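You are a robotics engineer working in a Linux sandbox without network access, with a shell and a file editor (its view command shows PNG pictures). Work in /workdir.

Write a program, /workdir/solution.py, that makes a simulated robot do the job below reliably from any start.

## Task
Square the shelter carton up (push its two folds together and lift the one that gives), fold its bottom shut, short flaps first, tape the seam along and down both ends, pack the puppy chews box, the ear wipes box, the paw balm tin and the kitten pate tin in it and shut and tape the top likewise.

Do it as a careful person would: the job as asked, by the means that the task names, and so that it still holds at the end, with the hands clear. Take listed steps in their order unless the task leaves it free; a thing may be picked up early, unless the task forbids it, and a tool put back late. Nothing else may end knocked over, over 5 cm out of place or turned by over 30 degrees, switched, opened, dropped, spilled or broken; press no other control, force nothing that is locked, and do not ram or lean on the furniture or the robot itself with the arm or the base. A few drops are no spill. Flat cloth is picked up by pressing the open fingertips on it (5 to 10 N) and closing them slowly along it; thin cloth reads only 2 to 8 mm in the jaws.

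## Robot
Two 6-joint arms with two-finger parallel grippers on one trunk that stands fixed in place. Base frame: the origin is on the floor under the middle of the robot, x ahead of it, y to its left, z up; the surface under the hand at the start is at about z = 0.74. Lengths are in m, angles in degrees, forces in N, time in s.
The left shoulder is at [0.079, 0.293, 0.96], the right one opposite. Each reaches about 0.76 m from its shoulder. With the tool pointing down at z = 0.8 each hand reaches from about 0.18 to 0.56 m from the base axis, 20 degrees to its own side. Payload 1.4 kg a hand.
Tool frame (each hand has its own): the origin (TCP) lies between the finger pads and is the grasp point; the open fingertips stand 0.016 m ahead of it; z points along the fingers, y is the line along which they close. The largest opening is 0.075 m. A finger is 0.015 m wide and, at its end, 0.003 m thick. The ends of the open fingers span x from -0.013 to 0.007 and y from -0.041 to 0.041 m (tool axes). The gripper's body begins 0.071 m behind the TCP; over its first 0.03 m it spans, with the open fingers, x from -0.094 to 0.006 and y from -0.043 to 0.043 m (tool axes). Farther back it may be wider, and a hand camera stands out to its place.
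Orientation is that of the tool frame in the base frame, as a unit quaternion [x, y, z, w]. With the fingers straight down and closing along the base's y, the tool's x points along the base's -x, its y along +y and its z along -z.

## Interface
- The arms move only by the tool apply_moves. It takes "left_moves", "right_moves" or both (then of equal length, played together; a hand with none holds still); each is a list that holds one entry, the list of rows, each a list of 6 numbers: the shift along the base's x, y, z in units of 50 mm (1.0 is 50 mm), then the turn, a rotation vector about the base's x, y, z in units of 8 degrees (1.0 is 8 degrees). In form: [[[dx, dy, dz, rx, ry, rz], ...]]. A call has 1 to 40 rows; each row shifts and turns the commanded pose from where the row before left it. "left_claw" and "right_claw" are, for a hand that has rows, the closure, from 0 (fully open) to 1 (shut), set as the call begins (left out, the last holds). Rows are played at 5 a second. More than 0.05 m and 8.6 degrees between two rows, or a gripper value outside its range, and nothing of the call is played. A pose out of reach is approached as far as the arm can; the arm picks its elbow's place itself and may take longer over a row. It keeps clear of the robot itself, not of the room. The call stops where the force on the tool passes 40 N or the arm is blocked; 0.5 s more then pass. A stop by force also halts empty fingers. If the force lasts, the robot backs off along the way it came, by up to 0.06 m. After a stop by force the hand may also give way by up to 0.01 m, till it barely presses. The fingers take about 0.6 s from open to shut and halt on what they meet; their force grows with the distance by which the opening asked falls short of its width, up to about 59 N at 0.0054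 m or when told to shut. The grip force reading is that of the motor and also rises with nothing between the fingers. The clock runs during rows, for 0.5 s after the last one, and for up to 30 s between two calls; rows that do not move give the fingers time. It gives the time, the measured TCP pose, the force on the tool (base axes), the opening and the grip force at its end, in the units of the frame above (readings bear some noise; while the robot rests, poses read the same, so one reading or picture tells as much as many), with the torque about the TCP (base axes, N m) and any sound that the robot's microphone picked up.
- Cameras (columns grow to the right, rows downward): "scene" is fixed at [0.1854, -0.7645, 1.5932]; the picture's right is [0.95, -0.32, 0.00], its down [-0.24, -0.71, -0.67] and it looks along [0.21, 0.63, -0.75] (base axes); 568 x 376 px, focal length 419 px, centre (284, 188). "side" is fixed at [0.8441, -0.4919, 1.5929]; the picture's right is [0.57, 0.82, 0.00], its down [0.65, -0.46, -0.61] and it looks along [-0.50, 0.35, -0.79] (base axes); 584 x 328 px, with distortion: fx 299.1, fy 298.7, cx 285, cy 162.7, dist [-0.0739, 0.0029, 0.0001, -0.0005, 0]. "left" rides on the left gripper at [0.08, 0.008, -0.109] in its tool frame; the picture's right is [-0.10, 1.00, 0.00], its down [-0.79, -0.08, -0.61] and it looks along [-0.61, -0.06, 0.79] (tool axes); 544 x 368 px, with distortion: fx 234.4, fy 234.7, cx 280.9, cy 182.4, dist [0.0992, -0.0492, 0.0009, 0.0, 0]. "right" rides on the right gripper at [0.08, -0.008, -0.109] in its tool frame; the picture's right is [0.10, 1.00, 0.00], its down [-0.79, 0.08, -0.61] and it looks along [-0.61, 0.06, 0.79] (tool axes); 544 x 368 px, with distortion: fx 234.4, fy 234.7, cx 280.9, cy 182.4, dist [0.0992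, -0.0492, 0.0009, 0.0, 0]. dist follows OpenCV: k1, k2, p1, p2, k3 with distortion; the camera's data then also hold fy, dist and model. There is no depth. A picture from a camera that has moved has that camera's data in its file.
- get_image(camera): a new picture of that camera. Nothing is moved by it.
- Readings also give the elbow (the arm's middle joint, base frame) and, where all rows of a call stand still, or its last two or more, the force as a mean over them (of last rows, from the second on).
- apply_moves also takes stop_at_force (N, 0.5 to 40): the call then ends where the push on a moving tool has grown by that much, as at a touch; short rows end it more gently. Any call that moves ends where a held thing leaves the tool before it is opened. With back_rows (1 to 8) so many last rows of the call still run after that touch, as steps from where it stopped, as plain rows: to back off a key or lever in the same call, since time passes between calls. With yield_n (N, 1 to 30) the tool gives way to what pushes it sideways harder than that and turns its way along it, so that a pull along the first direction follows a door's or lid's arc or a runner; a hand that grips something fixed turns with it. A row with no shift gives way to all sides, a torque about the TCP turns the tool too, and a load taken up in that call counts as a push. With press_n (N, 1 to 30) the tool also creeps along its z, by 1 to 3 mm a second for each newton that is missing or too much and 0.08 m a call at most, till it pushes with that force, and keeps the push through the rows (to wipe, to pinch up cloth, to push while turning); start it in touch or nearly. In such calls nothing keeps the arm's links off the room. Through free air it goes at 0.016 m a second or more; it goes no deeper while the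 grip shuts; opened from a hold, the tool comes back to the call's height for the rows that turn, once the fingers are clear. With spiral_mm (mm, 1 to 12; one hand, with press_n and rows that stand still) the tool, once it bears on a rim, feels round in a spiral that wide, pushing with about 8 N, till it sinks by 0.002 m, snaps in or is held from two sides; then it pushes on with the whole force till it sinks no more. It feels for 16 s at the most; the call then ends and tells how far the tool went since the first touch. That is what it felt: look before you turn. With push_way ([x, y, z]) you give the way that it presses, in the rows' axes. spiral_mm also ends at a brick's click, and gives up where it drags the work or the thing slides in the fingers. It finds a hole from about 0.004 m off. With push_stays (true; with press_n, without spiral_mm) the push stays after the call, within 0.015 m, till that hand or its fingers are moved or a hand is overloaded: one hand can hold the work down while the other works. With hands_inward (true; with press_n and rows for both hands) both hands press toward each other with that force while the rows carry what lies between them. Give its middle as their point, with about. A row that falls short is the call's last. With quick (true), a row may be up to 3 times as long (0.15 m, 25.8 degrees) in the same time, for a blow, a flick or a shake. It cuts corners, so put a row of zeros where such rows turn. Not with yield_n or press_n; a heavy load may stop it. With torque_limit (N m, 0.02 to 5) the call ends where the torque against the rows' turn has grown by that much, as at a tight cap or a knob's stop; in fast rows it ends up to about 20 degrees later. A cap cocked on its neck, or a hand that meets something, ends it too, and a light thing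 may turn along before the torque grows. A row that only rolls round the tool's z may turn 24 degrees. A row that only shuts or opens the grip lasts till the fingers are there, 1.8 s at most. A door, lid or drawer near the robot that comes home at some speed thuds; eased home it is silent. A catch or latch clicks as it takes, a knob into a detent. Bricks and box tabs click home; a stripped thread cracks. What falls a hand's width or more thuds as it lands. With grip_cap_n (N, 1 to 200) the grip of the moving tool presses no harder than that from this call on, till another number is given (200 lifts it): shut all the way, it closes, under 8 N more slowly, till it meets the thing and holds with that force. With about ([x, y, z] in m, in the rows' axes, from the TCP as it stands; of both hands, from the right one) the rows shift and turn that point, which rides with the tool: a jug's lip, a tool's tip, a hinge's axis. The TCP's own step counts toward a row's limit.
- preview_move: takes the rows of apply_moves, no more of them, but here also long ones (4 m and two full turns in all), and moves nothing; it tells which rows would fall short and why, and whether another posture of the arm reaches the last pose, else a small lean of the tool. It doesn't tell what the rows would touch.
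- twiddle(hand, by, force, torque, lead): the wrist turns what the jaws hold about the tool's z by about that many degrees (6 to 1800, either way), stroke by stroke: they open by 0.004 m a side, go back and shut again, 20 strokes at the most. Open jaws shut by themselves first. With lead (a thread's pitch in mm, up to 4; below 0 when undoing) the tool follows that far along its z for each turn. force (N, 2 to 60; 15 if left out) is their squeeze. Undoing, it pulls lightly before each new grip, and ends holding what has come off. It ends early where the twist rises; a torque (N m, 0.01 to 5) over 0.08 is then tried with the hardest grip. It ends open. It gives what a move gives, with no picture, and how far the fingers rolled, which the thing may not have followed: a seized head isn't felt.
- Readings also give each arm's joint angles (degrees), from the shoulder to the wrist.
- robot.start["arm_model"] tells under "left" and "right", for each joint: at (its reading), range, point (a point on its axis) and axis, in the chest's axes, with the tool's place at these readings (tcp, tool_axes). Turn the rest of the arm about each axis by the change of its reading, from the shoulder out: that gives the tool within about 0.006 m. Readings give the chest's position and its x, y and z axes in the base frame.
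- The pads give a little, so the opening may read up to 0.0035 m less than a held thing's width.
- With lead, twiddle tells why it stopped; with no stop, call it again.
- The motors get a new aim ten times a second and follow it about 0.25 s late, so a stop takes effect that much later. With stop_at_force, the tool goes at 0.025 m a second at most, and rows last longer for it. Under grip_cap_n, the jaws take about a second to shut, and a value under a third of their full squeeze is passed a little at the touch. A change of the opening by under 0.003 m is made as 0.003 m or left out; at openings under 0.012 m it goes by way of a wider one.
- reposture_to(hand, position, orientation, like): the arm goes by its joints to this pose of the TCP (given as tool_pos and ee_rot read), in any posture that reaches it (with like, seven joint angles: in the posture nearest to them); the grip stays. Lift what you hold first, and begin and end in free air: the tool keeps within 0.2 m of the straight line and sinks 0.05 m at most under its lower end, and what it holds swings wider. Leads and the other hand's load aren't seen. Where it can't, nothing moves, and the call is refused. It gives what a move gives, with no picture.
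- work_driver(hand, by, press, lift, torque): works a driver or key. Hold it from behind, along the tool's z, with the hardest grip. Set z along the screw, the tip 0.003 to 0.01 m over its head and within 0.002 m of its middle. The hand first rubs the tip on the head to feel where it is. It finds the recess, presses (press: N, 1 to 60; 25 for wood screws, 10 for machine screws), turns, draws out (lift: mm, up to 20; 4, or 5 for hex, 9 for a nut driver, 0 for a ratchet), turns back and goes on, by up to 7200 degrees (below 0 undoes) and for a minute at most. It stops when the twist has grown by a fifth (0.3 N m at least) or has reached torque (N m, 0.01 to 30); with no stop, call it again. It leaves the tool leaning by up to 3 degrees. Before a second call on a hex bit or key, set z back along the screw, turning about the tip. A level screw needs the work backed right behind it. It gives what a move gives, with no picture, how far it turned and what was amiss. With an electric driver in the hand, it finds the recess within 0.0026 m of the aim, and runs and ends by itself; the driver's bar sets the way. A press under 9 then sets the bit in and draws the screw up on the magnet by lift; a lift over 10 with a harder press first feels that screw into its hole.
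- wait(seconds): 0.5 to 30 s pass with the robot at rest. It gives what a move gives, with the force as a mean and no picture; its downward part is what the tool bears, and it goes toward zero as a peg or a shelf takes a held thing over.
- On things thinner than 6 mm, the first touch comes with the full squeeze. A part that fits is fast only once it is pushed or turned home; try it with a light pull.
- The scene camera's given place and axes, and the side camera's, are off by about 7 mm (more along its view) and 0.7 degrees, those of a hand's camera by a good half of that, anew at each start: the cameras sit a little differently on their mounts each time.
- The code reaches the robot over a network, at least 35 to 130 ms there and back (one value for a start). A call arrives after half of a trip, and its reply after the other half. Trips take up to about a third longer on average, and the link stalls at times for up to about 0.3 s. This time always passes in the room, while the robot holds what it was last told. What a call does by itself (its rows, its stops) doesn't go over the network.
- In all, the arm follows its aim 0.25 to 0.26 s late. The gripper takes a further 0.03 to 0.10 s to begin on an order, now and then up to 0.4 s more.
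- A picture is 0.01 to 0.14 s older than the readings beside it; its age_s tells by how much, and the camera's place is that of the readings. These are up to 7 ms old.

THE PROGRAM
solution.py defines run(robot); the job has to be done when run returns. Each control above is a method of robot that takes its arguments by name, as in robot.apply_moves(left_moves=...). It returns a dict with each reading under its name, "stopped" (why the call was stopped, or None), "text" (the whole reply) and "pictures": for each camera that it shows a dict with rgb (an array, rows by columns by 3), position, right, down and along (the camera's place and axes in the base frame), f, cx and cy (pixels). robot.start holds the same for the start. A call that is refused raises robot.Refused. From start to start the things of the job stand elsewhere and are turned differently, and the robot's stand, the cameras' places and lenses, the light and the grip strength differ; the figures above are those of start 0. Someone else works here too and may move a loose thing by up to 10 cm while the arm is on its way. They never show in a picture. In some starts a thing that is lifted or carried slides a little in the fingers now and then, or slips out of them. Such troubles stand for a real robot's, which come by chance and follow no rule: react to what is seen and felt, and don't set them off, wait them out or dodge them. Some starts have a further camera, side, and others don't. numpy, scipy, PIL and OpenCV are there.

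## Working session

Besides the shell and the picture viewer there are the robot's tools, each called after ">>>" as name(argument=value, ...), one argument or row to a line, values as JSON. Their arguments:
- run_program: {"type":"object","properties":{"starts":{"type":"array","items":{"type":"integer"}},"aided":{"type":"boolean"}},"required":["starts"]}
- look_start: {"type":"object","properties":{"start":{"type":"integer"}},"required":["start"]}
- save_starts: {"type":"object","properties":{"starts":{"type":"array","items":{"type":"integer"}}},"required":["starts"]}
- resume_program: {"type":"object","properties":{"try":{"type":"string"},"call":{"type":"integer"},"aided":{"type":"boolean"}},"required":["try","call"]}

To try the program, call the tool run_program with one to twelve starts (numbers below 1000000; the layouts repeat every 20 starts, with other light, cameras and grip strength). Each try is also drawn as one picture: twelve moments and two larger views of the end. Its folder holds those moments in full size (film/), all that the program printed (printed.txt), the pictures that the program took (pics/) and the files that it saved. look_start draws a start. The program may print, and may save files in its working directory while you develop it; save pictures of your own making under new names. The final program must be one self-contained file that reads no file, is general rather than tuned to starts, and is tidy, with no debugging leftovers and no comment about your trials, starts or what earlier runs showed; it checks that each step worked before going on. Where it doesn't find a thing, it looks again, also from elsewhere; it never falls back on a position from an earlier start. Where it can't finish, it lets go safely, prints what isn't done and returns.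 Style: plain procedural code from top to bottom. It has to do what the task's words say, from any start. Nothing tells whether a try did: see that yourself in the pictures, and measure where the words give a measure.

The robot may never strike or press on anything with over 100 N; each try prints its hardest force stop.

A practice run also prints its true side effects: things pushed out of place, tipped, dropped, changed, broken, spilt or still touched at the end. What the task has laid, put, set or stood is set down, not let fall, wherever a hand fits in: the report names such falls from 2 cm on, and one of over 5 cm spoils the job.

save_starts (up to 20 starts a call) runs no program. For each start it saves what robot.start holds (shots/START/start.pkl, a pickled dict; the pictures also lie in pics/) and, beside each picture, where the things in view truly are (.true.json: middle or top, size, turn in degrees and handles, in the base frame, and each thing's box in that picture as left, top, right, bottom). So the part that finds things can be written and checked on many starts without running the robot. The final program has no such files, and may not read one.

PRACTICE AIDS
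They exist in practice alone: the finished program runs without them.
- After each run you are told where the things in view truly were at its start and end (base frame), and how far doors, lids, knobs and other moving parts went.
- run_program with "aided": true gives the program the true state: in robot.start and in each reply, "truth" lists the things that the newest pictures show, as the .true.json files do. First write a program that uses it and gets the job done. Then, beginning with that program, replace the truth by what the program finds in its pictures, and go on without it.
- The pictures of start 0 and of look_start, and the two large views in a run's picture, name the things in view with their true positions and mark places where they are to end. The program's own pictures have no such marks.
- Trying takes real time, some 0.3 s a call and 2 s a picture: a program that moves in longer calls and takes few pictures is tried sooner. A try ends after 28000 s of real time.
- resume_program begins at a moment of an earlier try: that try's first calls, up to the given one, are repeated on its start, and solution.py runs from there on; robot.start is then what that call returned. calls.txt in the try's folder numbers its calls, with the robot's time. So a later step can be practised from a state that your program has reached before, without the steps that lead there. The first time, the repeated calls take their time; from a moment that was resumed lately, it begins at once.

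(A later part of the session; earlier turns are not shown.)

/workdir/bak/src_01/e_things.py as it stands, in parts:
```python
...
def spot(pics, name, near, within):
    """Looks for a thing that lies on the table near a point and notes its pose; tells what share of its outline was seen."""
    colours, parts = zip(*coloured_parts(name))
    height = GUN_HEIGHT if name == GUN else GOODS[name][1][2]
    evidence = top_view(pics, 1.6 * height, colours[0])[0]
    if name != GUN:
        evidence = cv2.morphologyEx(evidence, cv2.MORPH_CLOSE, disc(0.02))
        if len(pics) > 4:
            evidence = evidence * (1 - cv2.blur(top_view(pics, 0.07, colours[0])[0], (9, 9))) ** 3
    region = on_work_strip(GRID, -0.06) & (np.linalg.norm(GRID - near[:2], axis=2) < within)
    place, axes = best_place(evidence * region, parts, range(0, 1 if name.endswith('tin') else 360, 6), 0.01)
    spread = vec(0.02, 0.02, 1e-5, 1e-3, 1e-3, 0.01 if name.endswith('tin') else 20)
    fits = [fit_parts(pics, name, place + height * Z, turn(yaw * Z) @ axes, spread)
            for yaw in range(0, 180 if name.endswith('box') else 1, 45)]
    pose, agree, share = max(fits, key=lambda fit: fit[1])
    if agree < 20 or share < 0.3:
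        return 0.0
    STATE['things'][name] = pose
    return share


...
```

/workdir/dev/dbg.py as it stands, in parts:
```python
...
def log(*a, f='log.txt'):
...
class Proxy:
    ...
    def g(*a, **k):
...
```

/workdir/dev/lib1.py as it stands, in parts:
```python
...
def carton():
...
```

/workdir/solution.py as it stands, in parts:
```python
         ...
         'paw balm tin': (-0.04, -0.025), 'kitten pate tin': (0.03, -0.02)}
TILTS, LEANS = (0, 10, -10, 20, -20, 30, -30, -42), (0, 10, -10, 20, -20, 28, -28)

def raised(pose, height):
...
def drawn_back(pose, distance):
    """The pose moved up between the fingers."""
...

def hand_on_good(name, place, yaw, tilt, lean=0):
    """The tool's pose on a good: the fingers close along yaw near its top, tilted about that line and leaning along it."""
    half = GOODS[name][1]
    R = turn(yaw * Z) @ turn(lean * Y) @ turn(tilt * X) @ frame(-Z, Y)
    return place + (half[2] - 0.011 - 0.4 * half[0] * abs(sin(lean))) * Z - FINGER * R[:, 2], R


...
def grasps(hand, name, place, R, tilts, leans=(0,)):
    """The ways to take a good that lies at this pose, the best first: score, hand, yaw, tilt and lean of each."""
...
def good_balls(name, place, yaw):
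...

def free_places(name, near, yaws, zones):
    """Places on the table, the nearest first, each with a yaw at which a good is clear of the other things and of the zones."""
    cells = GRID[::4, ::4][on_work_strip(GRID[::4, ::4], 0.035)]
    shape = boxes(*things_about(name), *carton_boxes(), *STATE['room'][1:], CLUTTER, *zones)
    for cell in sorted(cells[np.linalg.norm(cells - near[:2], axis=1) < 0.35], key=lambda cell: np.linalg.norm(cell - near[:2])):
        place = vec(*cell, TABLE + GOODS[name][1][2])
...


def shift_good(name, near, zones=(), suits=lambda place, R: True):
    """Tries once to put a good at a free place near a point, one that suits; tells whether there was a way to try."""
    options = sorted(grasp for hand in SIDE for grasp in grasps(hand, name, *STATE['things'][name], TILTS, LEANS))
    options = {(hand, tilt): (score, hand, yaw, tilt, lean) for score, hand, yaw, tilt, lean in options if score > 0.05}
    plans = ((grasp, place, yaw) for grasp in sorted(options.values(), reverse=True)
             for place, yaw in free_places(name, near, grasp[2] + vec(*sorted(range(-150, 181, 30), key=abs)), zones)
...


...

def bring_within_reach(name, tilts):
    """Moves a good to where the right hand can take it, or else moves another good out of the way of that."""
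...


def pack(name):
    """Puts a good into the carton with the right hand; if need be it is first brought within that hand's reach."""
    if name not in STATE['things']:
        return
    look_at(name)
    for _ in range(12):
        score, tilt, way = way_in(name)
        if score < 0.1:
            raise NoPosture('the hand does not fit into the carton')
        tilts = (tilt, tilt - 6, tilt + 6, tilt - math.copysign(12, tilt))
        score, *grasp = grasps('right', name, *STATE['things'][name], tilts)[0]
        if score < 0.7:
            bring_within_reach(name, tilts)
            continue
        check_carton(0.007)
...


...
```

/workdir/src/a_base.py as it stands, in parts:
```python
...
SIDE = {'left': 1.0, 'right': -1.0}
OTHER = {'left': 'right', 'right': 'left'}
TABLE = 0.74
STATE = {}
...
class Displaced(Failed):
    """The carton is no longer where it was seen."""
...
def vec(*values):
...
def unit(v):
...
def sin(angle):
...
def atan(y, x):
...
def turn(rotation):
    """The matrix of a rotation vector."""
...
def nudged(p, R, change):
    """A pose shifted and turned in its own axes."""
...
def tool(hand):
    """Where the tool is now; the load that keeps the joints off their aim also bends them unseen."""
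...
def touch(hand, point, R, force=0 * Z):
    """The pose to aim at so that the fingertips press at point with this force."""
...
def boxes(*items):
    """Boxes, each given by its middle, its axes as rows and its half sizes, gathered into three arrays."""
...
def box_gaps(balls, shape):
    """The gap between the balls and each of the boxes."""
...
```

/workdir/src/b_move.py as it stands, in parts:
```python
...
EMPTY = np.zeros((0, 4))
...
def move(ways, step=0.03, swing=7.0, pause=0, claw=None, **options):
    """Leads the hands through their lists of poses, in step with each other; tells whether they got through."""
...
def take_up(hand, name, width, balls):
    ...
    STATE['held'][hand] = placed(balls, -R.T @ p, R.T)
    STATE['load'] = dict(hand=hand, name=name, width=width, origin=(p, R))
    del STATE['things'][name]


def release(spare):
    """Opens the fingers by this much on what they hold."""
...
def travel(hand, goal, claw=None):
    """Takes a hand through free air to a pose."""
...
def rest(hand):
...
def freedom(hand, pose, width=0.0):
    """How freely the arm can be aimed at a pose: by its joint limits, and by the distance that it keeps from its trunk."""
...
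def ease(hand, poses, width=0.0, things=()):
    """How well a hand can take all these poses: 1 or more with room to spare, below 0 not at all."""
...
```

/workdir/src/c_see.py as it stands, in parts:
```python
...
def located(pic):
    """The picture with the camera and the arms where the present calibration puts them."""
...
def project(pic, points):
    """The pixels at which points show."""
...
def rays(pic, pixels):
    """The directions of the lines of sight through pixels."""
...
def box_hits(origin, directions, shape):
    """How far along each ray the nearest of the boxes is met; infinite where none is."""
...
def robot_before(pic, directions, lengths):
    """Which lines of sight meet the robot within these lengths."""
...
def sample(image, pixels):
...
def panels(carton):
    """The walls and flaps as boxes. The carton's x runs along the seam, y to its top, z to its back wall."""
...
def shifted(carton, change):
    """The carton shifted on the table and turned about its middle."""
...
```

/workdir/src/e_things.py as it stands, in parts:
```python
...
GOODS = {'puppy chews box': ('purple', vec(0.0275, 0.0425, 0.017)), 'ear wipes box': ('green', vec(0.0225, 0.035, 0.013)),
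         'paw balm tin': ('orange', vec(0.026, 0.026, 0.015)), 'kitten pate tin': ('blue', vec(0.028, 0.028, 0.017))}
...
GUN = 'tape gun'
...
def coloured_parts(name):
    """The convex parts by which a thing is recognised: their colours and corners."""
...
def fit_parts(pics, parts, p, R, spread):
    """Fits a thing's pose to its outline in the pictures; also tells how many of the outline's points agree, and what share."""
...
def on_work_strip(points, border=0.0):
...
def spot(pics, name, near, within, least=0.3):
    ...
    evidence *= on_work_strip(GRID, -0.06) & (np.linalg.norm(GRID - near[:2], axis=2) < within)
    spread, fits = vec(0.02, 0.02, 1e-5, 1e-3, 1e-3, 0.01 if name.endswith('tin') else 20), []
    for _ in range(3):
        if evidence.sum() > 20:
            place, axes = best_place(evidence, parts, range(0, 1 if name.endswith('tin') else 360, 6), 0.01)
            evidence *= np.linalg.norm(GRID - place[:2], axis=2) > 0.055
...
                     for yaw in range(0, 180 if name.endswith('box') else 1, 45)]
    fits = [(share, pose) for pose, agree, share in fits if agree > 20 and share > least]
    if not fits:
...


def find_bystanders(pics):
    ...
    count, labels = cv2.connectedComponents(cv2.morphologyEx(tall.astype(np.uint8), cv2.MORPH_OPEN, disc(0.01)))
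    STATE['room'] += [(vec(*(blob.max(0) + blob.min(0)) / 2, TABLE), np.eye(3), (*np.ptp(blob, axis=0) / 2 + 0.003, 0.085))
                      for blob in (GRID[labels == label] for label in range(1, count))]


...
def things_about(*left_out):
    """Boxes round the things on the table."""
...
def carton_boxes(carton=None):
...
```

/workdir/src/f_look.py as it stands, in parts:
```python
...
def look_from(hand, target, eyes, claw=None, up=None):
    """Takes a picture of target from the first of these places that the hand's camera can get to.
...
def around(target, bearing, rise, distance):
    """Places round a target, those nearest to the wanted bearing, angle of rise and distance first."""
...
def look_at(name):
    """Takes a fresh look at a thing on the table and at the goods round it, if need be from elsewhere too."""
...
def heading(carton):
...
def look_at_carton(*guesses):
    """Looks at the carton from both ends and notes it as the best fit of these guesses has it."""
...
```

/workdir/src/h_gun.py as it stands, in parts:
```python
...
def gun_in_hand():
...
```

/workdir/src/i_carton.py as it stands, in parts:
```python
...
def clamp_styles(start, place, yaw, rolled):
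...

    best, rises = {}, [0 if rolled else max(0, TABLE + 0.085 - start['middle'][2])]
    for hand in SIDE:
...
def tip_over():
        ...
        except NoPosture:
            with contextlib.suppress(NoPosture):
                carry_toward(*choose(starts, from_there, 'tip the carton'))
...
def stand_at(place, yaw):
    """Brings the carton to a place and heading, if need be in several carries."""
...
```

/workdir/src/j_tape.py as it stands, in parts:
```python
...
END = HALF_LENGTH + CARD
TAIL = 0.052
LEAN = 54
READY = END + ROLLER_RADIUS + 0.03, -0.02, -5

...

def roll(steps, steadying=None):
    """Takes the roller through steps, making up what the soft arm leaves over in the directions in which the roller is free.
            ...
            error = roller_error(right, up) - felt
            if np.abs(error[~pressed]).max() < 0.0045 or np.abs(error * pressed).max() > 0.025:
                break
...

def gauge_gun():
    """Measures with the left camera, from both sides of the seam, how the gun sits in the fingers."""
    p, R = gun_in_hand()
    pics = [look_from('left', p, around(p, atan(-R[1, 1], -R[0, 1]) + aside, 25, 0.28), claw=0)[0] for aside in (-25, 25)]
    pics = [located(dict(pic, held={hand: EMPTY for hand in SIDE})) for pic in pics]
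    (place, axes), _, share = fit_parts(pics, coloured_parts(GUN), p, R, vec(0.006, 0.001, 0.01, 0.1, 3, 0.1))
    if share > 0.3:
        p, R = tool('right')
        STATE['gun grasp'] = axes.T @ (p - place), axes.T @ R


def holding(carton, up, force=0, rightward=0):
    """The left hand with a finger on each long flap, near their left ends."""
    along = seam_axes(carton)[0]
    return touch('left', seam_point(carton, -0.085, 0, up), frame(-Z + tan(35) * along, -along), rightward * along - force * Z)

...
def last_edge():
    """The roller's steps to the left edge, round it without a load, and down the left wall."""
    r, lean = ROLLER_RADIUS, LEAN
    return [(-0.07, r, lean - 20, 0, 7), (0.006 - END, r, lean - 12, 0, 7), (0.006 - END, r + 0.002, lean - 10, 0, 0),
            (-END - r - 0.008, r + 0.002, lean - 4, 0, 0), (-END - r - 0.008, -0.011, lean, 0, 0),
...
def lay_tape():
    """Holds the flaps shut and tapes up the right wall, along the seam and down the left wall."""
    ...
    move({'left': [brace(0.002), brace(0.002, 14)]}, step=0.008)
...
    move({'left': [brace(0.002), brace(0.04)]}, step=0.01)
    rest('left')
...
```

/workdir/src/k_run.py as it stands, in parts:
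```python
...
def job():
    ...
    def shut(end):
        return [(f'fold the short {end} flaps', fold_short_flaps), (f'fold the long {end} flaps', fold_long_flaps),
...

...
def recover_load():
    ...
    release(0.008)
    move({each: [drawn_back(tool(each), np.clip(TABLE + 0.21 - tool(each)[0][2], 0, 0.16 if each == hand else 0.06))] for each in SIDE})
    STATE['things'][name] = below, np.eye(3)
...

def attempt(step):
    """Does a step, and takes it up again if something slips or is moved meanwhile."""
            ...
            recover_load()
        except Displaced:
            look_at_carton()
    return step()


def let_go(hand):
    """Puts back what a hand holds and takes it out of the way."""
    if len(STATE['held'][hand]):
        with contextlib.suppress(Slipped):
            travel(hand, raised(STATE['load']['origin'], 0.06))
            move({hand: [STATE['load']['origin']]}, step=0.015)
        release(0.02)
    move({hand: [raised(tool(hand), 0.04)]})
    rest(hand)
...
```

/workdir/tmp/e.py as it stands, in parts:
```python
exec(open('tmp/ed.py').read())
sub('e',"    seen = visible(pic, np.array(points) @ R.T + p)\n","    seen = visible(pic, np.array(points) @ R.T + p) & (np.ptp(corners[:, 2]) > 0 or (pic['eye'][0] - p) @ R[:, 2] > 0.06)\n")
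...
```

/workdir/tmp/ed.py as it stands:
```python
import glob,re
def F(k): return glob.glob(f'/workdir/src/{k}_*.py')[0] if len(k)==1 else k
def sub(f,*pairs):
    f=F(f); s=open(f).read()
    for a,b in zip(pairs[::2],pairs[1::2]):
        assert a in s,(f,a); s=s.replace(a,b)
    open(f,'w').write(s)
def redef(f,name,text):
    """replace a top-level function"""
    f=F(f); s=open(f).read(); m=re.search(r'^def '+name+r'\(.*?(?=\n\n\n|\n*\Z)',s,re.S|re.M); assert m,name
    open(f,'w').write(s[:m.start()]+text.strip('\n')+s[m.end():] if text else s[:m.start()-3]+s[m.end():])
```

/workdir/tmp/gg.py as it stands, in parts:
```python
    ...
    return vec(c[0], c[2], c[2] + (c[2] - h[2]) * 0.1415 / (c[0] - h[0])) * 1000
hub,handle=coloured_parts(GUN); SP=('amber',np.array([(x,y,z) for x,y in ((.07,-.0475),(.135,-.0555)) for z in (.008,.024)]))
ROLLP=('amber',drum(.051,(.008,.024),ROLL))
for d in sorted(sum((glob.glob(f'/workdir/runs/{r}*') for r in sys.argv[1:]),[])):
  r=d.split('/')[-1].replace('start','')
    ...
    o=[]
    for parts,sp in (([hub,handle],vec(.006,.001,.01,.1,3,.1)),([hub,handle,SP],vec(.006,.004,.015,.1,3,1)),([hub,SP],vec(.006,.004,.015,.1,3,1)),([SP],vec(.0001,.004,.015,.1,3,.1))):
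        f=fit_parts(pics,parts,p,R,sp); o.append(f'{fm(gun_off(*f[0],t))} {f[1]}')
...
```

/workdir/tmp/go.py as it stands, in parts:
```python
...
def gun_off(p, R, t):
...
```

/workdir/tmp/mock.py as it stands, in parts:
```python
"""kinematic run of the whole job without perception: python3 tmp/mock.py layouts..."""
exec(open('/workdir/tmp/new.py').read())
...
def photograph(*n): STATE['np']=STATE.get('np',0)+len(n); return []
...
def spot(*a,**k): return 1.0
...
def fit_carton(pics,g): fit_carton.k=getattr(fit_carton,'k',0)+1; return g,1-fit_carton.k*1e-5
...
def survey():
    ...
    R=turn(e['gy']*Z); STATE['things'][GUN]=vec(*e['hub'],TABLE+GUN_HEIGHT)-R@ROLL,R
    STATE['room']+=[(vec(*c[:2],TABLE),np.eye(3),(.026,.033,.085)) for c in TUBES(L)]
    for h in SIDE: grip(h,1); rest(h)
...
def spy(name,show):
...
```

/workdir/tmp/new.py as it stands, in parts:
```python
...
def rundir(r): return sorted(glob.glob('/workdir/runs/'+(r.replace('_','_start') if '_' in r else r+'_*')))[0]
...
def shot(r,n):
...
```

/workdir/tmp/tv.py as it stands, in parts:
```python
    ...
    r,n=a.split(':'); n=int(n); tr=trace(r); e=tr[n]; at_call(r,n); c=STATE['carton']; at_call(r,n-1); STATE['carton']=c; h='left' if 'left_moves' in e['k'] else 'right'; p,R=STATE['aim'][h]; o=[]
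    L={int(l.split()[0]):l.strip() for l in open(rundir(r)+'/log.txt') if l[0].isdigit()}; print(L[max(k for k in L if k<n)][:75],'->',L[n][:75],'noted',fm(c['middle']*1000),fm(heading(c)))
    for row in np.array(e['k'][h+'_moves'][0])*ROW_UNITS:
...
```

```bash
cd /workdir && cat > tmp/t1.py <<'E'
exec(open('/workdir/tmp/go.py').read().split("if __name__")[0])
from scipy.optimize import least_squares
for r,N in (('073_21',207),('073_21',337),('073_10',169),('073_10',449),('073_15',189),('073_26',177),('073_26',447),('073_28',179),('073_17',169)):
  D=[]
  for n in (N-2,N):
    pic=shot(r,n); p,R=gun_in_hand(); zs=np.arange(0.0,.06,.0002); g=gun_off(p,R,pic['tr']['red tape gun'])/1000
    pt,Rt=nudged(p,R,vec(g[0],g[1],g[3],0,-atan(g[4]-g[3],.1415),0))
    for x in np.linspace(.1,.125,6):
        q=project(pic,np.array([(x,-.052,z) for z in zs])@R.T+p); k=np.where(sample(pic['warm'],q).ravel()>.7)[0]
        if len(k): D.append((Rt.T@(pic['eye'][0]-pt),Rt.T@unit(rays(pic,q[k[-1]][None])[0])))
  def res(v):
    a,b=vec(.09,v[0],v[2]),vec(.13,v[1],v[3]); return [1000*(e-a)@unit(np.cross(d,b-a)) for e,d in D]
  s=least_squares(res,[-.02,-.05,.024,.024]); print(r,N,(s.x*1000).round(1),np.abs(s.fun).max().round(1))
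E
python3 tmp/t1.py
```

```text
073_21 207 [  2.3 -53.4  17.3  27.6] 1.3
073_21 337 [ -1.7 -53.3  16.9  25.4] 1.4
073_10 169 [ -1.  -45.8  22.   29.5] 1.8
073_10 449 [  6.5 -43.4  21.6  28.8] 1.6
073_15 189 [ -3.2 -43.2  16.8  25.2] 1.3
073_26 177 [ -4.2 -43.5  15.6  25.5] 1.6
073_26 447 [-10.8 -42.   17.2  27.5] 1.1
073_28 179 [ -6.1 -44.   15.1  25.3] 1.8
073_17 169 [ 59.1 -61.6  24.9  24. ] 1.0
```

```bash
cd /workdir && python3 - <<'E'
exec(open('tmp/ed.py').read())
sub('tmp/gg.py',"((.07,-.0475),(.135,-.0555))","((.103,-.007),(.131,-.049))",
"([hub,SP],vec(.006,.004,.015,.1,3,1)),([SP],vec(.0001,.004,.015,.1,3,.1))","([hub,handle,SP,SP,SP,SP],vec(.006,.004,.015,.1,4,1)),([SP],vec(.0001,.004,.015,.1,.5,.1))")
E
python3 tmp/gg.py 073
```

```text
073_10:169 C -4 -1 | -1,-2,-6 > -1,-1,-1 141 | -1,-2,-3 165 | -1,-2,-4 228 | -1,0,-4 24
073_10:449 C -3 -2 | -1,-5,-8 > -1,-2,-1 139 | -1,-2,-2 163 | -2,-2,-3 227 | -1,0,-4 23
073_15:189 C 1 1 | 1,2,-1 > -1,3,3 133 | 0,2,1 146 | -1,2,1 207 | 1,4,0 22
073_17:169 C 0 0 | -4,0,-3 > 3,4,3 158 | 3,4,2 181 | 3,4,2 251 | -4,2,0 24
073_21:207 C 1 -5 | -1,8,10 > -1,5,5 98 | -1,3,0 113 | -2,4,0 190 | -1,-2,0 16
073_21:272 C 1 -3 | 3,10,14 > 0,2,8 99 | 0,3,2 95 | 2,3,0 158 | 3,-1,2 18
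073_21:337 C 1 -4 | 0,13,21 > 0,3,9 89 | 0,4,5 99 | -1,4,11 95 | 0,17,25 5
073_26:177 C 0 -1 | 2,1,-3 > 2,4,3 135 | 2,4,1 144 | 1,4,1 220 | 2,4,0 22
073_26:447 C -1 -2 | 5,-3,-8 > 2,3,2 143 | 2,2,1 167 | 2,2,0 245 | 5,4,0 23
073_28:179 C 1 -3 | -1,-6,-7 > 0,4,5 157 | 0,3,1 149 | -1,3,1 226 | -1,1,0 24
```

```bash
cd /workdir && python3 - <<'E'
exec(open('tmp/ed.py').read())
redef('j','gauge_gun','''
def gauge_gun():
    """Measures with the left camera, from both sides of the seam, how the gun sits in the fingers.

    The free edge of the tape that runs to the roller tells most about that, so it counts several times."""
    p, R = gun_in_hand()
    pics = [look_from('left', p, around(p, atan(-R[1, 1], -R[0, 1]) + aside, 25, 0.28), claw=0)[0] for aside in (-25, 25)]
    pics = [located(dict(pic, held={hand: EMPTY for hand in SIDE})) for pic in pics]
    for count in (0, 4):
        pose, agree, _ = fit_parts(pics, coloured_parts(GUN) + count * [('amber', LEADER)], p, R, vec(0.006, 0.004, 0.015, 0.1, 3, 1))
        if agree > 60:
            p, R = pose
    place, axes = tool('right')
    STATE['gun grasp'] = R.T @ (place - p), R.T @ axes
''')
sub('j',"TAIL = 0.052\n","TAIL = 0.052\nLEADER = np.array([(x, y, z) for x, y in ((0.103, -0.007), (0.131, -0.049)) for z in (0.008, 0.024)])\n")
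E
cat > tmp/rl.py <<'E'
"""rl.py RUNS: per taping pass, the roller's true lateral error minus gauge residual, and along errors"""
import sys,glob,re
for d in sorted(sum((glob.glob(f'/workdir/runs/{r}*') for r in sys.argv[1:]),[])):
    for part in open(d+'/log.txt').read().split(' gauge ')[1:]:
        g=int(part.split('\n')[0].split(',')[-1]); rows=[[list(map(int,x.split(','))) for x in m] for m in re.findall(r'roller (\S+) err (\S+) true (\S+) trim (\S+)',part)]
        def at(f): r=[x for x in rows if f(x[0])]; return r
        o=[]
        for nm,f in (('R',lambda a:a[0]>120 and a[1]<0),('top',lambda a:abs(a[0])<110),('L',lambda a:a[0]<-120 and a[1]<0)):
            r=at(f)
            if r: v=[x[2][1] for x in r]; o.append(f'{nm} {min(v)}..{max(v)}')
        print(d.split('/')[-1].replace('start',''),'g',g,*o,'| edge',[f'{x[1][0]}/{x[2][0]}' for x in at(lambda a:-111<a[0]<-95 and a[1]==12)],'n',len(rows))
E
python3 tmp/rl.py 071 073
```

```text
071_1 g 12 R -19..-14 top -29..-14 L -69..-16 | edge ['13/13', '8/8'] n 29
071_1 g 0 R -9..-5 top -12..5 L -11..-4 | edge ['-19/-25', '-18/-24'] n 26
071_12 g -2 R -5..-2 top -8..5 L -8..2 | edge ['6/6', '4/5'] n 25
071_12 g -2 R -3..1 top -9..6 L -6..-2 | edge ['8/8', '4/4'] n 24
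071_3 g -1 R -7..-2 top -5..6 L -2..0 | edge ['6/7'] n 22
071_3 g -3 R -6..-2 top -6..5 L -4..0 | edge ['8/7', '6/5'] n 23
071_6 g 0 R -6..-2 top -7..1 L -8..-4 | edge ['4/2'] n 25
071_6 g -2 R -8..-2 top -19..3 L -33..-26 | edge ['13/12', '13/12', '11/8'] n 26
071_6 g -1 R -8..-1 top -22..-2 L -34..-29 | edge ['18/16', '14/12', '12/8'] n 27
071_6 g 0 R -11..0 top -24..-2 L -44..-35 | edge ['24/19', '19/14', '13/7'] n 26
071_7 g 8 R -12..-3 top -13..-1 L -9..1 | edge ['9/12'] n 25
071_7 g 13 R -14..-10 top -19..-3 L -13..-9 | edge ['13/15', '13/15', '8/10'] n 25
071_8 g -1 R -5..0 top -6..1 L -5..-1 | edge ['8/8'] n 22
073_10 g -1 R -10..-7 top -7..2 L -2..1 | edge ['-1/0'] n 20
073_10 g -1 R -7..1 top -8..-1 L -3..-1 | edge ['4/4'] n 20
073_15 g 3 R -8..-5 top -11..14 L -9..-6 | edge ['-30/-30', '-25/-28', '-15/-18'] n 23
073_17 g 3 R -6..-4 top -9..16 L -6..-3 | edge ['-2/2', '-29/-28', '-20/-18'] n 22
073_21 g 6 R -13..-3 top -16..-5 L -19..-14 | edge ['6/4', '-34/-36', '-32/-36'] n 25
073_21 g 8 R -17..-10 top -24..-10 L -25..-20 | edge ['-27/-32', '-32/-37', '-22/-27'] n 26
073_21 g 9 R -17..-6 top -24..-10 L -26..-24 | edge ['-30/-35', '-25/-30', '-16/-22'] n 26
073_26 g 4 R -9..-5 top -10..0 L -8..0 | edge ['1/2'] n 23
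073_26 g 2 R -14..-5 top -8..-1 L -12..-4 | edge ['2/3'] n 23
073_28 g 5 R -9..-4 top -14..-4 L -14..-7 | edge ['5/8', '2/3'] n 25
```

```bash
cd /workdir && python3 - <<'E'
exec(open('tmp/ed.py').read())
sub('j',"def roll(steps, steadying=None):","def roll(steps, steadying=None, corrections=2):",
"        for _ in range(3):\n            aimed","        for left_over in range(corrections, -1, -1):\n            aimed",
"            if np.abs(error[~pressed]).max() < 0.0045 or","            if not left_over or np.abs(error[~pressed]).max() < 0.0045 or",
"(0.006 - END, r, lean - 12, 0, 7), (0.006 - END, r + 0.002, lean - 10, 0, 0)","(0.008 - END, r, lean - 12, 0, 7), (0.004 - END, r + 0.003, lean - 10, 0, 0)",
"""    roll(last_edge()[1:] + [(-END - r - 0.012, -TAIL, LEAN, 0, 0)], functools.partial(brace, 0.002, 14))
""","""    steadying = functools.partial(brace, 0.002, 14)
    roll(last_edge()[1:3], steadying, corrections=0)
    roll(last_edge()[3:] + [(-END - r - 0.012, -TAIL, LEAN, 0, 0)], steadying)
""",
"    for _ in range(3):\n        lay_tape()","    for _ in range(3):\n        stand_at(*STATE['taping stand'])\n        lay_tape()")
sub('i',"    best, rises = {}, [0 if rolled else max(0, TABLE + 0.085 - start['middle'][2])]",
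"    best, rises = {}, sorted({0 if rolled else max(0, TABLE + height - start['middle'][2]) for height in (0.062, 0.072)})")
sub('e',"[(vec(*(blob.max(0) + blob.min(0)) / 2, TABLE), np.eye(3), (*np.ptp(blob, axis=0) / 2 + 0.003, 0.085))","[(vec(*(blob.max(0) + blob.min(0)) / 2, TABLE + 0.043), np.eye(3), (*np.ptp(blob, axis=0) / 2 + 0.003, 0.043))",
"""    spread, fits = vec(0.02, 0.02, 1e-5, 1e-3, 1e-3, 0.01 if name.endswith('tin') else 20), []
""","""    spread = vec(0.02, 0.02, 1e-5, 1e-3, 1e-3, 0.01 if name.endswith('tin') else 20)
    guesses = [(vec(*near[:2], TABLE), STATE['things'][name][1])] if name in STATE['things'] else []
""","""            fits += [fit_parts(pics, coloured_parts(name), place + height * Z, turn(yaw * Z) @ axes, spread)
                     for yaw in range(0, 180 if name.endswith('box') else 1, 45)]
""","""            guesses += [(place, turn(yaw * Z) @ axes) for yaw in range(0, 180 if name.endswith('box') else 1, 45)]
    fits = [fit_parts(pics, coloured_parts(name), place + height * Z, axes, spread) for place, axes in guesses]
""")
sub('tmp/mock.py',"(vec(*c[:2],TABLE),np.eye(3),(.026,.033,.085))","(vec(*c[:2],TABLE+.043),np.eye(3),(.026,.033,.043))")
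E
cat > tmp/cc.py <<'E'
"""check_carton statistics"""
exec(open('/workdir/tmp/new.py').read())
def cov(pic,carton):
    rows, columns = np.indices(pic['warm'].shape)[:, ::3, ::3].reshape(2, -1)
    sights = rays(pic, np.column_stack([columns, rows])); lengths = box_hits(pic['eye'][0], sights, panels(carton)); covered = np.isfinite(lengths)
    covered[covered] = ~robot_before(pic, sights[covered], lengths[covered]); return (pic['warm'][rows, columns][covered]>.35).mean()
A=[];B=[];d=np.random.default_rng(0)
for r in sys.argv[1:]:
  for f in sorted(glob.glob(rundir(r)+'/s*_scene.pkl'))[2:]:
    n=int(f[-13:-10])
    if glob.glob(rundir(r)+f'/s{n-1:03d}_*.pkl'): continue
    pic=shot(r,n); c=STATE['carton']
    for L,ch in ((A,(0,0,0)),(B,(*(d.uniform(.02,.1)*unit(d.normal(size=2))),d.normal()*5))):
        g=shifted(c,ch); s,sh=fit_carton([pic],g); L.append((sh,max(np.linalg.norm(s['middle']-g['middle']),.14*abs(sin(heading(s)-heading(g))))*1000,cov(pic,g),n))
A=np.array(A);B=np.array(B); print(len(A),'share',np.sort(A[:,0])[:9].round(2),'off',np.sort(A[:,1])[-5:].round(0),'cov',np.sort(A[:,2])[:5].round(2)); print(B[B[:,1]<10][:,:3].round(2).tolist())
E
export OMP_NUM_THREADS=1; python3 tmp/cc.py 073_14 073_10 073_15 > tmp/o0 & python3 tmp/cc.py 073_21 073_26 073_17 >tmp/o1; wait; cat tmp/o0 tmp/o1; python3 - <<'E'
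exec(open('/workdir/tmp/new.py').read())
p=shot('073_17',310); n='ear wipes box'; print(spot([p],n,STATE['things'][n][0],.15),STATE['things'][n][0])
E
```

```text
45 share [0.36 0.36 0.37 0.38 0.38 0.39 0.62 0.63 0.7 ] off [4. 4. 4. 5. 7.] cov [0.8  0.84 0.85 0.86 0.86]
[[0.06, 1.75, 0.92], [0.03, 0.0, 0.69]]
41 share [0.67 0.67 0.68 0.69 0.71 0.72 0.72 0.73 0.73] off [ 4.  4.  4.  7. 11.] cov [0.46 0.54 0.57 0.76 0.89]
[[0.23, 8.37, 0.73], [0.08, 5.44, 0.91], [0.24, 0.0, 0.2], [0.08, 0.0, 0.0], [0.1, 6.28, 0.49]]
0.92 [0.4768 0.3065 0.753 ]
```

```bash
cd /workdir && python3 - <<'E'
exec(open('tmp/ed.py').read())
redef('f','check_carton','''
def shift_between(carton, other):
    return max(np.linalg.norm(carton['middle'] - other['middle']), 0.14 * abs(sin(heading(carton) - heading(other))))


def check_carton(tolerance=0.01):
    """Makes sure by the fixed camera that the carton still stands where it is noted, unless that view has just proved misleading."""
    if not STATE.pop('false alarm', False):
        seen, share = fit_carton(photograph('scene'), STATE['carton'])
        if share < 0.3 or shift_between(seen, STATE['carton']) > tolerance:
            raise Displaced('the carton does not stay where it is seen')
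''')
sub('g',"(0, 10, -10, 20, -20, 28, -28)","(0, 8, -8, 15, -15)",
"def hand_on_good(",'''def withdrawn(hand, distance):
    """The hand's pose drawn back by this distance, or by as much of it as the arm can."""
    poses = [drawn_back(tool(hand), share * distance) for share in (1, 0.7, 0.4, 0.2, 0)]
    return next((pose for pose in poses if freedom(hand, pose) > 0), poses[-1])


def hand_on_good(''',
"def shift_good(",'''def drag_good(name):
    """Drags a good under the shut fingertips to where a hand can take it well; tells whether there was a way to try."""
    (start, R), others = STATE['things'][name], things_about(name) + carton_boxes()
    yaw, shape = atan(R[1, 0], R[0, 0]), boxes(*others, *STATE['room'][1:])

    def way(place, hand, *style):
        axes, pull = hand_on_good(name, place, *style)[1], 2 * unit(place - start) - 5 * Z
        return [touch(hand, point + (GOODS[name][1][2] + up) * Z, axes, force) for point, up, force in
                ((start, 0.04, 0 * Z), (start, 0.002, 0 * Z), (start, 0, -5 * Z), (place, 0, pull), (place, 0.002, 0 * Z), (place, 0.04, 0 * Z))]

    for place, _ in free_places(name, start, [yaw], (), 0.12):
        passed = np.vstack([good_balls(name, point, yaw) for point in np.linspace(start, place, 5)[1:]])
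        if (np.linalg.norm(place - start) > 0.025 and box_gaps(passed, shape).min() > 0.003
                and any(grasps(hand, name, place, R, TILTS)[0][0] > 1 for hand in SIDE)):
            score, hand, *style = max((min(ease(style[0], way(place, *style), things=others), 2 - abs(style[2]) / 40), *style)
                                      for style in itertools.product(SIDE, range(0, 360, 30), TILTS))
            if score > 0.3:
                rest(OTHER[hand])
                travel(hand, way(place, hand, *style)[0], claw=1)
                move({hand: way(place, hand, *style)[1:]}, step=0.01)
                STATE['things'][name] = place, R
                look_at(name)
                return True
    return False


def shift_good(''',
"def free_places(name, near, yaws, zones):","def free_places(name, near, yaws, zones, within=0.35):","axis=1) < 0.35]","axis=1) < within]",
"if score > 0.05}\n","if score > 0.2}\n    if not options:\n        return drag_good(name)\n")
redef('g','bring_within_reach','''
def bring_within_reach(name, tilts, need):
    """Moves a good to where the right hand can take it, or else moves another good out of the way of that."""
    handy = STATE['bench'] + [-0.065, 0.21, 0]
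    if not shift_good(name, handy, suits=lambda p, R: grasps('right', name, p, R, tilts)[0][0] > need + 0.5):
        zones = [(handy, np.eye(3), (0.07, 0.11, 0.1)), (STATE['things'][name][0], np.eye(3), (0.09, 0.09, 0.1))]
        gaps = {other: box_gaps(np.r_[p, 0.04][None], boxes(*zones)).min() for other, (p, _) in STATE['things'].items() if other not in (name, GUN)}
        any(shift_good(other, STATE['things'][other][0], zones) for other in sorted(gaps, key=gaps.get) if gaps[other] < 0)
''')
sub('g',"""    for _ in range(12):
        score, tilt, way""","""    for tries in range(14):
        score, tilt, way""",
"""        tilts = (tilt, tilt - 6, tilt + 6, tilt - math.copysign(12, tilt))
        score, *grasp = grasps('right', name, *STATE['things'][name], tilts)[0]
        if score < 0.7:
            bring_within_reach(name, tilts)
""","""        tilts = tilt - math.copysign(6, tilt) * vec(0, 1, -1, 2, -2, 3, -3, 4)[:4 + max(0, tries - 2)]
        need = np.interp(tries, (2, 8), (0.7, 0.1))
        score, *grasp = grasps('right', name, *STATE['things'][name], tilts, LEANS[:1 + tries // 3 * 2])[0]
        if score < need:
            bring_within_reach(name, tilts, need)
""",
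'''if need be it is first brought within that hand's reach."""''','''if need be it is first brought within that hand's reach.

    The longer that takes, the more awkward a hold will do."""''')
sub('k',"{each: [drawn_back(tool(each), np.clip(","{each: [withdrawn(each, np.clip(",
"""        except Displaced:
            look_at_carton()
""","""        except Displaced:
            put_back()
            STATE['false alarm'] = shift_between(STATE['carton'], look_at_carton()) < 0.005
""",
"def attempt(step):",'''def put_back():
    """Puts what a hand holds back where it was taken from."""
    if STATE['load']:
        hand, name, pose = (STATE['load'][key] for key in ('hand', 'name', 'origin'))
        STATE['things'][name] = STATE['load']['place']
        with contextlib.suppress(Slipped):
            travel(hand, raised(pose, 0.07))
            move({hand: [pose]}, step=0.015)
        release(0.02)
        move({hand: [withdrawn(hand, 0.07)]})


def attempt(step):''',
"""                ('turn the seam toward the gun', lambda: stand_at(*STATE['taping stand'])), (f'tape the {end}', tape_seam)]""",
"""                ('turn the seam toward the gun', lambda: stand_at(*STATE['taping stand'])), (f'tape the {end}', tape_seam)]""")
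redef('k','let_go','''
def let_go(hand):
    """Frees a hand and takes it out of the way."""
    put_back()
    move({hand: [withdrawn(hand, 0.04)]})
    rest(hand)
''')
sub('k',"""        STATE['things'][name] = STATE['load']['place']
        with contextlib""","        with contextlib","        release(0.02)\n","        STATE['things'][name] = STATE['load']['place']\n        release(0.02)\n")
sub('b',"origin=(p, R))\n    del STATE['things'][name]\n","origin=(p, R), place=STATE['things'].pop(name))\n")
E
cat >> tmp/spies.py <<'E'
spy('drag_good',lambda r,*a: 'D'+'!'*(not r))
E
python3 build.py 12 from=073_28 step=12; python3 tmp/mock.py 28 34 24 21 > tmp/o0 2>&1 &
```

```text
resume 073_start28 call 293
```

>>> resume_program(
  try="073_start28",
  call=293,
  aided=true,
)

```text
start 28: the program ran to its end; ended at 675 s after 28 calls; force stops 0; side effects: none; picture: runs/074_start28/film.png
truly, at the start (base frame, m): shelter carton middle [0.333, -0.142, 0.742], turned -89.0 degrees; puppy chews box middle [0.199, 0.058, 0.757], turned 163.0 degrees; shelter carton inside top [0.288, -0.143, 0.818], turned -89.0 degrees; ear wipes box middle [0.359, 0.176, 0.753], turned 116.0 degrees; paw balm tin middle [0.311, 0.051, 0.755], turned -9.0 degrees; kitten pate tin middle [0.407, 0.045, 0.757], turned -16.0 degrees; shelter carton left bottom flap middle [0.247, -0.109, 0.748], turned to 0.0 degrees (shut 90.0, open 0.0); shelter carton left wall middle [0.332, -0.107, 0.748], turned to 2.0 degrees (shut 90.0, open 0.0); shelter carton front bottom flap middle [0.244, -0.144, 0.742], turned to 0.0 degrees (shut 90.0, open 0.0); shelter carton back bottom flap middle [0.247, -0.294, 0.751], turned to 0.0 degrees (shut 90.0, open 0.0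); shelter carton back wall middle [0.336, -0.292, 0.751], turned to 178.0 degrees (shut 90.0, open 0.0); shelter carton left top flap middle [0.417, -0.106, 0.748], turned to 0.0 degrees (shut 90.0, open 0.0); shelter carton front top flap middle [0.422, -0.141, 0.742], turned to 0.0 degrees (shut 90.0, open 0.0); shelter carton right bottom flap middle [0.251, -0.329, 0.744], turned to -0.0 degrees (shut 90.0, open 0.0); shelter carton right wall middle [0.336, -0.327, 0.744], turned to 2.0 degrees (shut 90.0, open 0.0); shelter carton back top flap middle [0.425, -0.29, 0.751], turned to 0.0 degrees (shut 90.0, open 0.0)
truly, at the end (base frame, m): shelter carton middle [0.425, -0.169, 0.792], turned -91.0 degrees; puppy chews box middle [0.389, -0.112, 0.764], turned -8.0 degrees; shelter carton inside top [0.348, -0.168, 0.748], turned -91.0 degrees; ear wipes box middle [0.359, 0.176, 0.753], turned 116.0 degrees; paw balm tin middle [0.401, 0.043, 0.755], turned -20.0 degrees; kitten pate tin middle [0.299, 0.121, 0.757], turned -46.0 degrees; shelter carton left top flap middle [0.35, -0.057, 0.877], turned to 0.0 degrees (shut 90.0, open 0.0); shelter carton back top flap middle [0.272, -0.168, 0.881], turned to 1.3 degrees (shut 90.0, open 0.0); shelter carton front top flap middle [0.424, -0.169, 0.881], turned to 0.9 degrees (shut 90.0, open 0.0); shelter carton right top flap middle [0.346, -0.281, 0.877], turned to -0.0 degrees (shut 90.0, open 0.0); shelter carton left wall middle [0.35, -0.057, 0.792], turned to 89.1 degrees (shut 90.0, open 0.0); shelter carton back wall middle [0.271, -0.168, 0.792], turned to 90.9 degrees (shut 90.0, open 0.0); shelter carton left bottom flap middle [0.35, -0.095, 0.746], turned to 89.9 degrees (shut 90.0, open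 0.0); shelter carton back bottom flap middle [0.309, -0.169, 0.742], turned to 90.2 degrees (shut 90.0, open 0.0); shelter carton front bottom flap middle [0.387, -0.168, 0.742], turned to 90.2 degrees (shut 90.0, open 0.0); shelter carton right wall middle [0.346, -0.281, 0.792], turned to 89.1 degrees (shut 90.0, open 0.0)
truly, parts that move: shelter carton left bottom flap turns from 90 (shut) to 0 (open) degrees: 0 at the start, 0 to 155.1 on the way, 89.9 at the end; shelter carton left wall turns from 90 (shut) to 0 (open) degrees: 2 at the start, 2 to 135 on the way, 89.1 at the end; shelter carton front bottom flap turns from 90 (shut) to 0 (open) degrees: 0 at the start, 0 to 90.4 on the way, 90.2 at the end; shelter carton back bottom flap turns from 90 (shut) to 0 (open) degrees: 0 at the start, 0 to 90.4 on the way, 90.2 at the end; shelter carton back wall turns from 90 (shut) to 0 (open) degrees: 178 at the start, 45 to 178 on the way, 90.9 at the end; shelter carton left top flap turns from 90 (shut) to 0 (open) degrees: 0 at the start, 0 to 0 on the way, 0 at the end; shelter carton front top flap turns from 90 (shut) to 0 (open) degrees: 0 at the start, -1.9 to 4.1 on the way, 0.9 at the end; shelter carton right bottom flap turns from 90 (shut) to 0 (open) degrees: -0 at the start, -0 to 155.7 on the way, 89.9 at the end
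```

```bash
cd /workdir
cut -c1-120 runs/074_start28/log.txt | sed 's/ | C .*//' | head -50; cat tmp/o0
```

```text
## 12 pack the puppy chews box @293 t604
294 travel |r 247,-575,1058 F-1,1,-1
295 travel |l 213,78,881 F1,-1,0 w75
## spot balm 0.92 err -4,-4 a0
## spot chews 0.78 err -2,-4 a-0
297 travel |l 306,46,812 F-2,0,0 w70
## spot balm 0.88 err -3,-2 a0
299 pick |l 307,46,758 F0,0,1
300 pick |l 307,46,757 F0,0,0 w51
301 pick |l 306,47,801 F1,0,0
   301 pick balm left 340,-10,0 True
302 travel |l 400,39,803 F-1,2,0
303 shift_good |l 400,40,761 F-1,0,0
304 release |l 399,39,760 F0,1,1 w62
305 shift_good |l 399,40,817 F1,0,0
306 travel |l 198,53,812 F-1,1,1 w0
##    *307 drag_good chews moved 59,-37,0
307 drag_good |l 259,18,812 F2,-1,-1
308 travel |l 248,564,1049 F0,-1,0
309 travel |r 251,22,888 F0,1,1 w75
## spot wipes 0.79 err 0,1 a2
## spot pate 0.84 err 0,1 a0
## spot chews 0.81 err 0,1 a-0
312 travel |r 255,23,820 F-1,-1,-1 w75
## spot chews 0.81 err 0,-1 a-0
314 pick |r 256,22,767 F-2,0,1
315 pick |r 256,21,765 F0,1,0 w54
316 pick |r 257,23,807 F0,1,-2
   316 pick chews right 163,12,0 True
317 travel |r 344,-121,957 F0,1,-1
318 pack |r 380,-121,815 F0,0,0
319 pack |r 381,-117,780 F-2,-1,6
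320 release |r 381,-120,777 F1,-1,0 w63
321 pack |r 344,-119,956 F0,0,0
## END @321 t675
28 x36 S0,-15,32 b p T0 C32+0 C-3 T0+2 T0 D c C32+0
34 x41 S0,-15,38 T0 C38+0 T7+2 T0 c w p C38+0
24 x41 S0,-15,38 c p T0 C38+0 T7 T0 w p C38+0
21 x38 B-0.2 B-0.6 B0.1 [tape the carto 0.5] S-15,-40,31 w p [tip the carton 0.4] T-16:0.7 C31+-2:0.6 [tip the carton 0.3] T7+4:0.7 T0 c w C31+-2:0.7
```

```bash
cd /workdir && cat >> tmp/spies.py <<'E'
pack0=pack
def pack(name):
    if os.environ.get('MOVE'):
        d=np.random.default_rng(int(abs(STATE['arms']['left']['offsets'][3])*1e6)+len(name)+ord(name[1])); p,R=STATE['things'][name]; shape=boxes(*things_about(name),*carton_boxes(),*STATE['room'][1:])
        for _ in range(30):
            q=p+turn(d.uniform(0,360)*Z)@X*d.uniform(.05,.1); yaw=atan(R[1,0],R[0,0])+d.uniform(-30,30)
            if on_work_strip(q,.04) and box_gaps(good_balls(name,q,yaw),shape).min()>.008: STATE['things'][name]=q,turn(yaw*Z); break
    pack0(name)
E
cp -r src bak/src_09; python3 build.py 20; (export OMP_NUM_THREADS=1 MOVE=1; nohup python3 tmp/mock.py $(seq 100 119) > tmp/m0 2>&1 &) 
```

```text
(no output)
```

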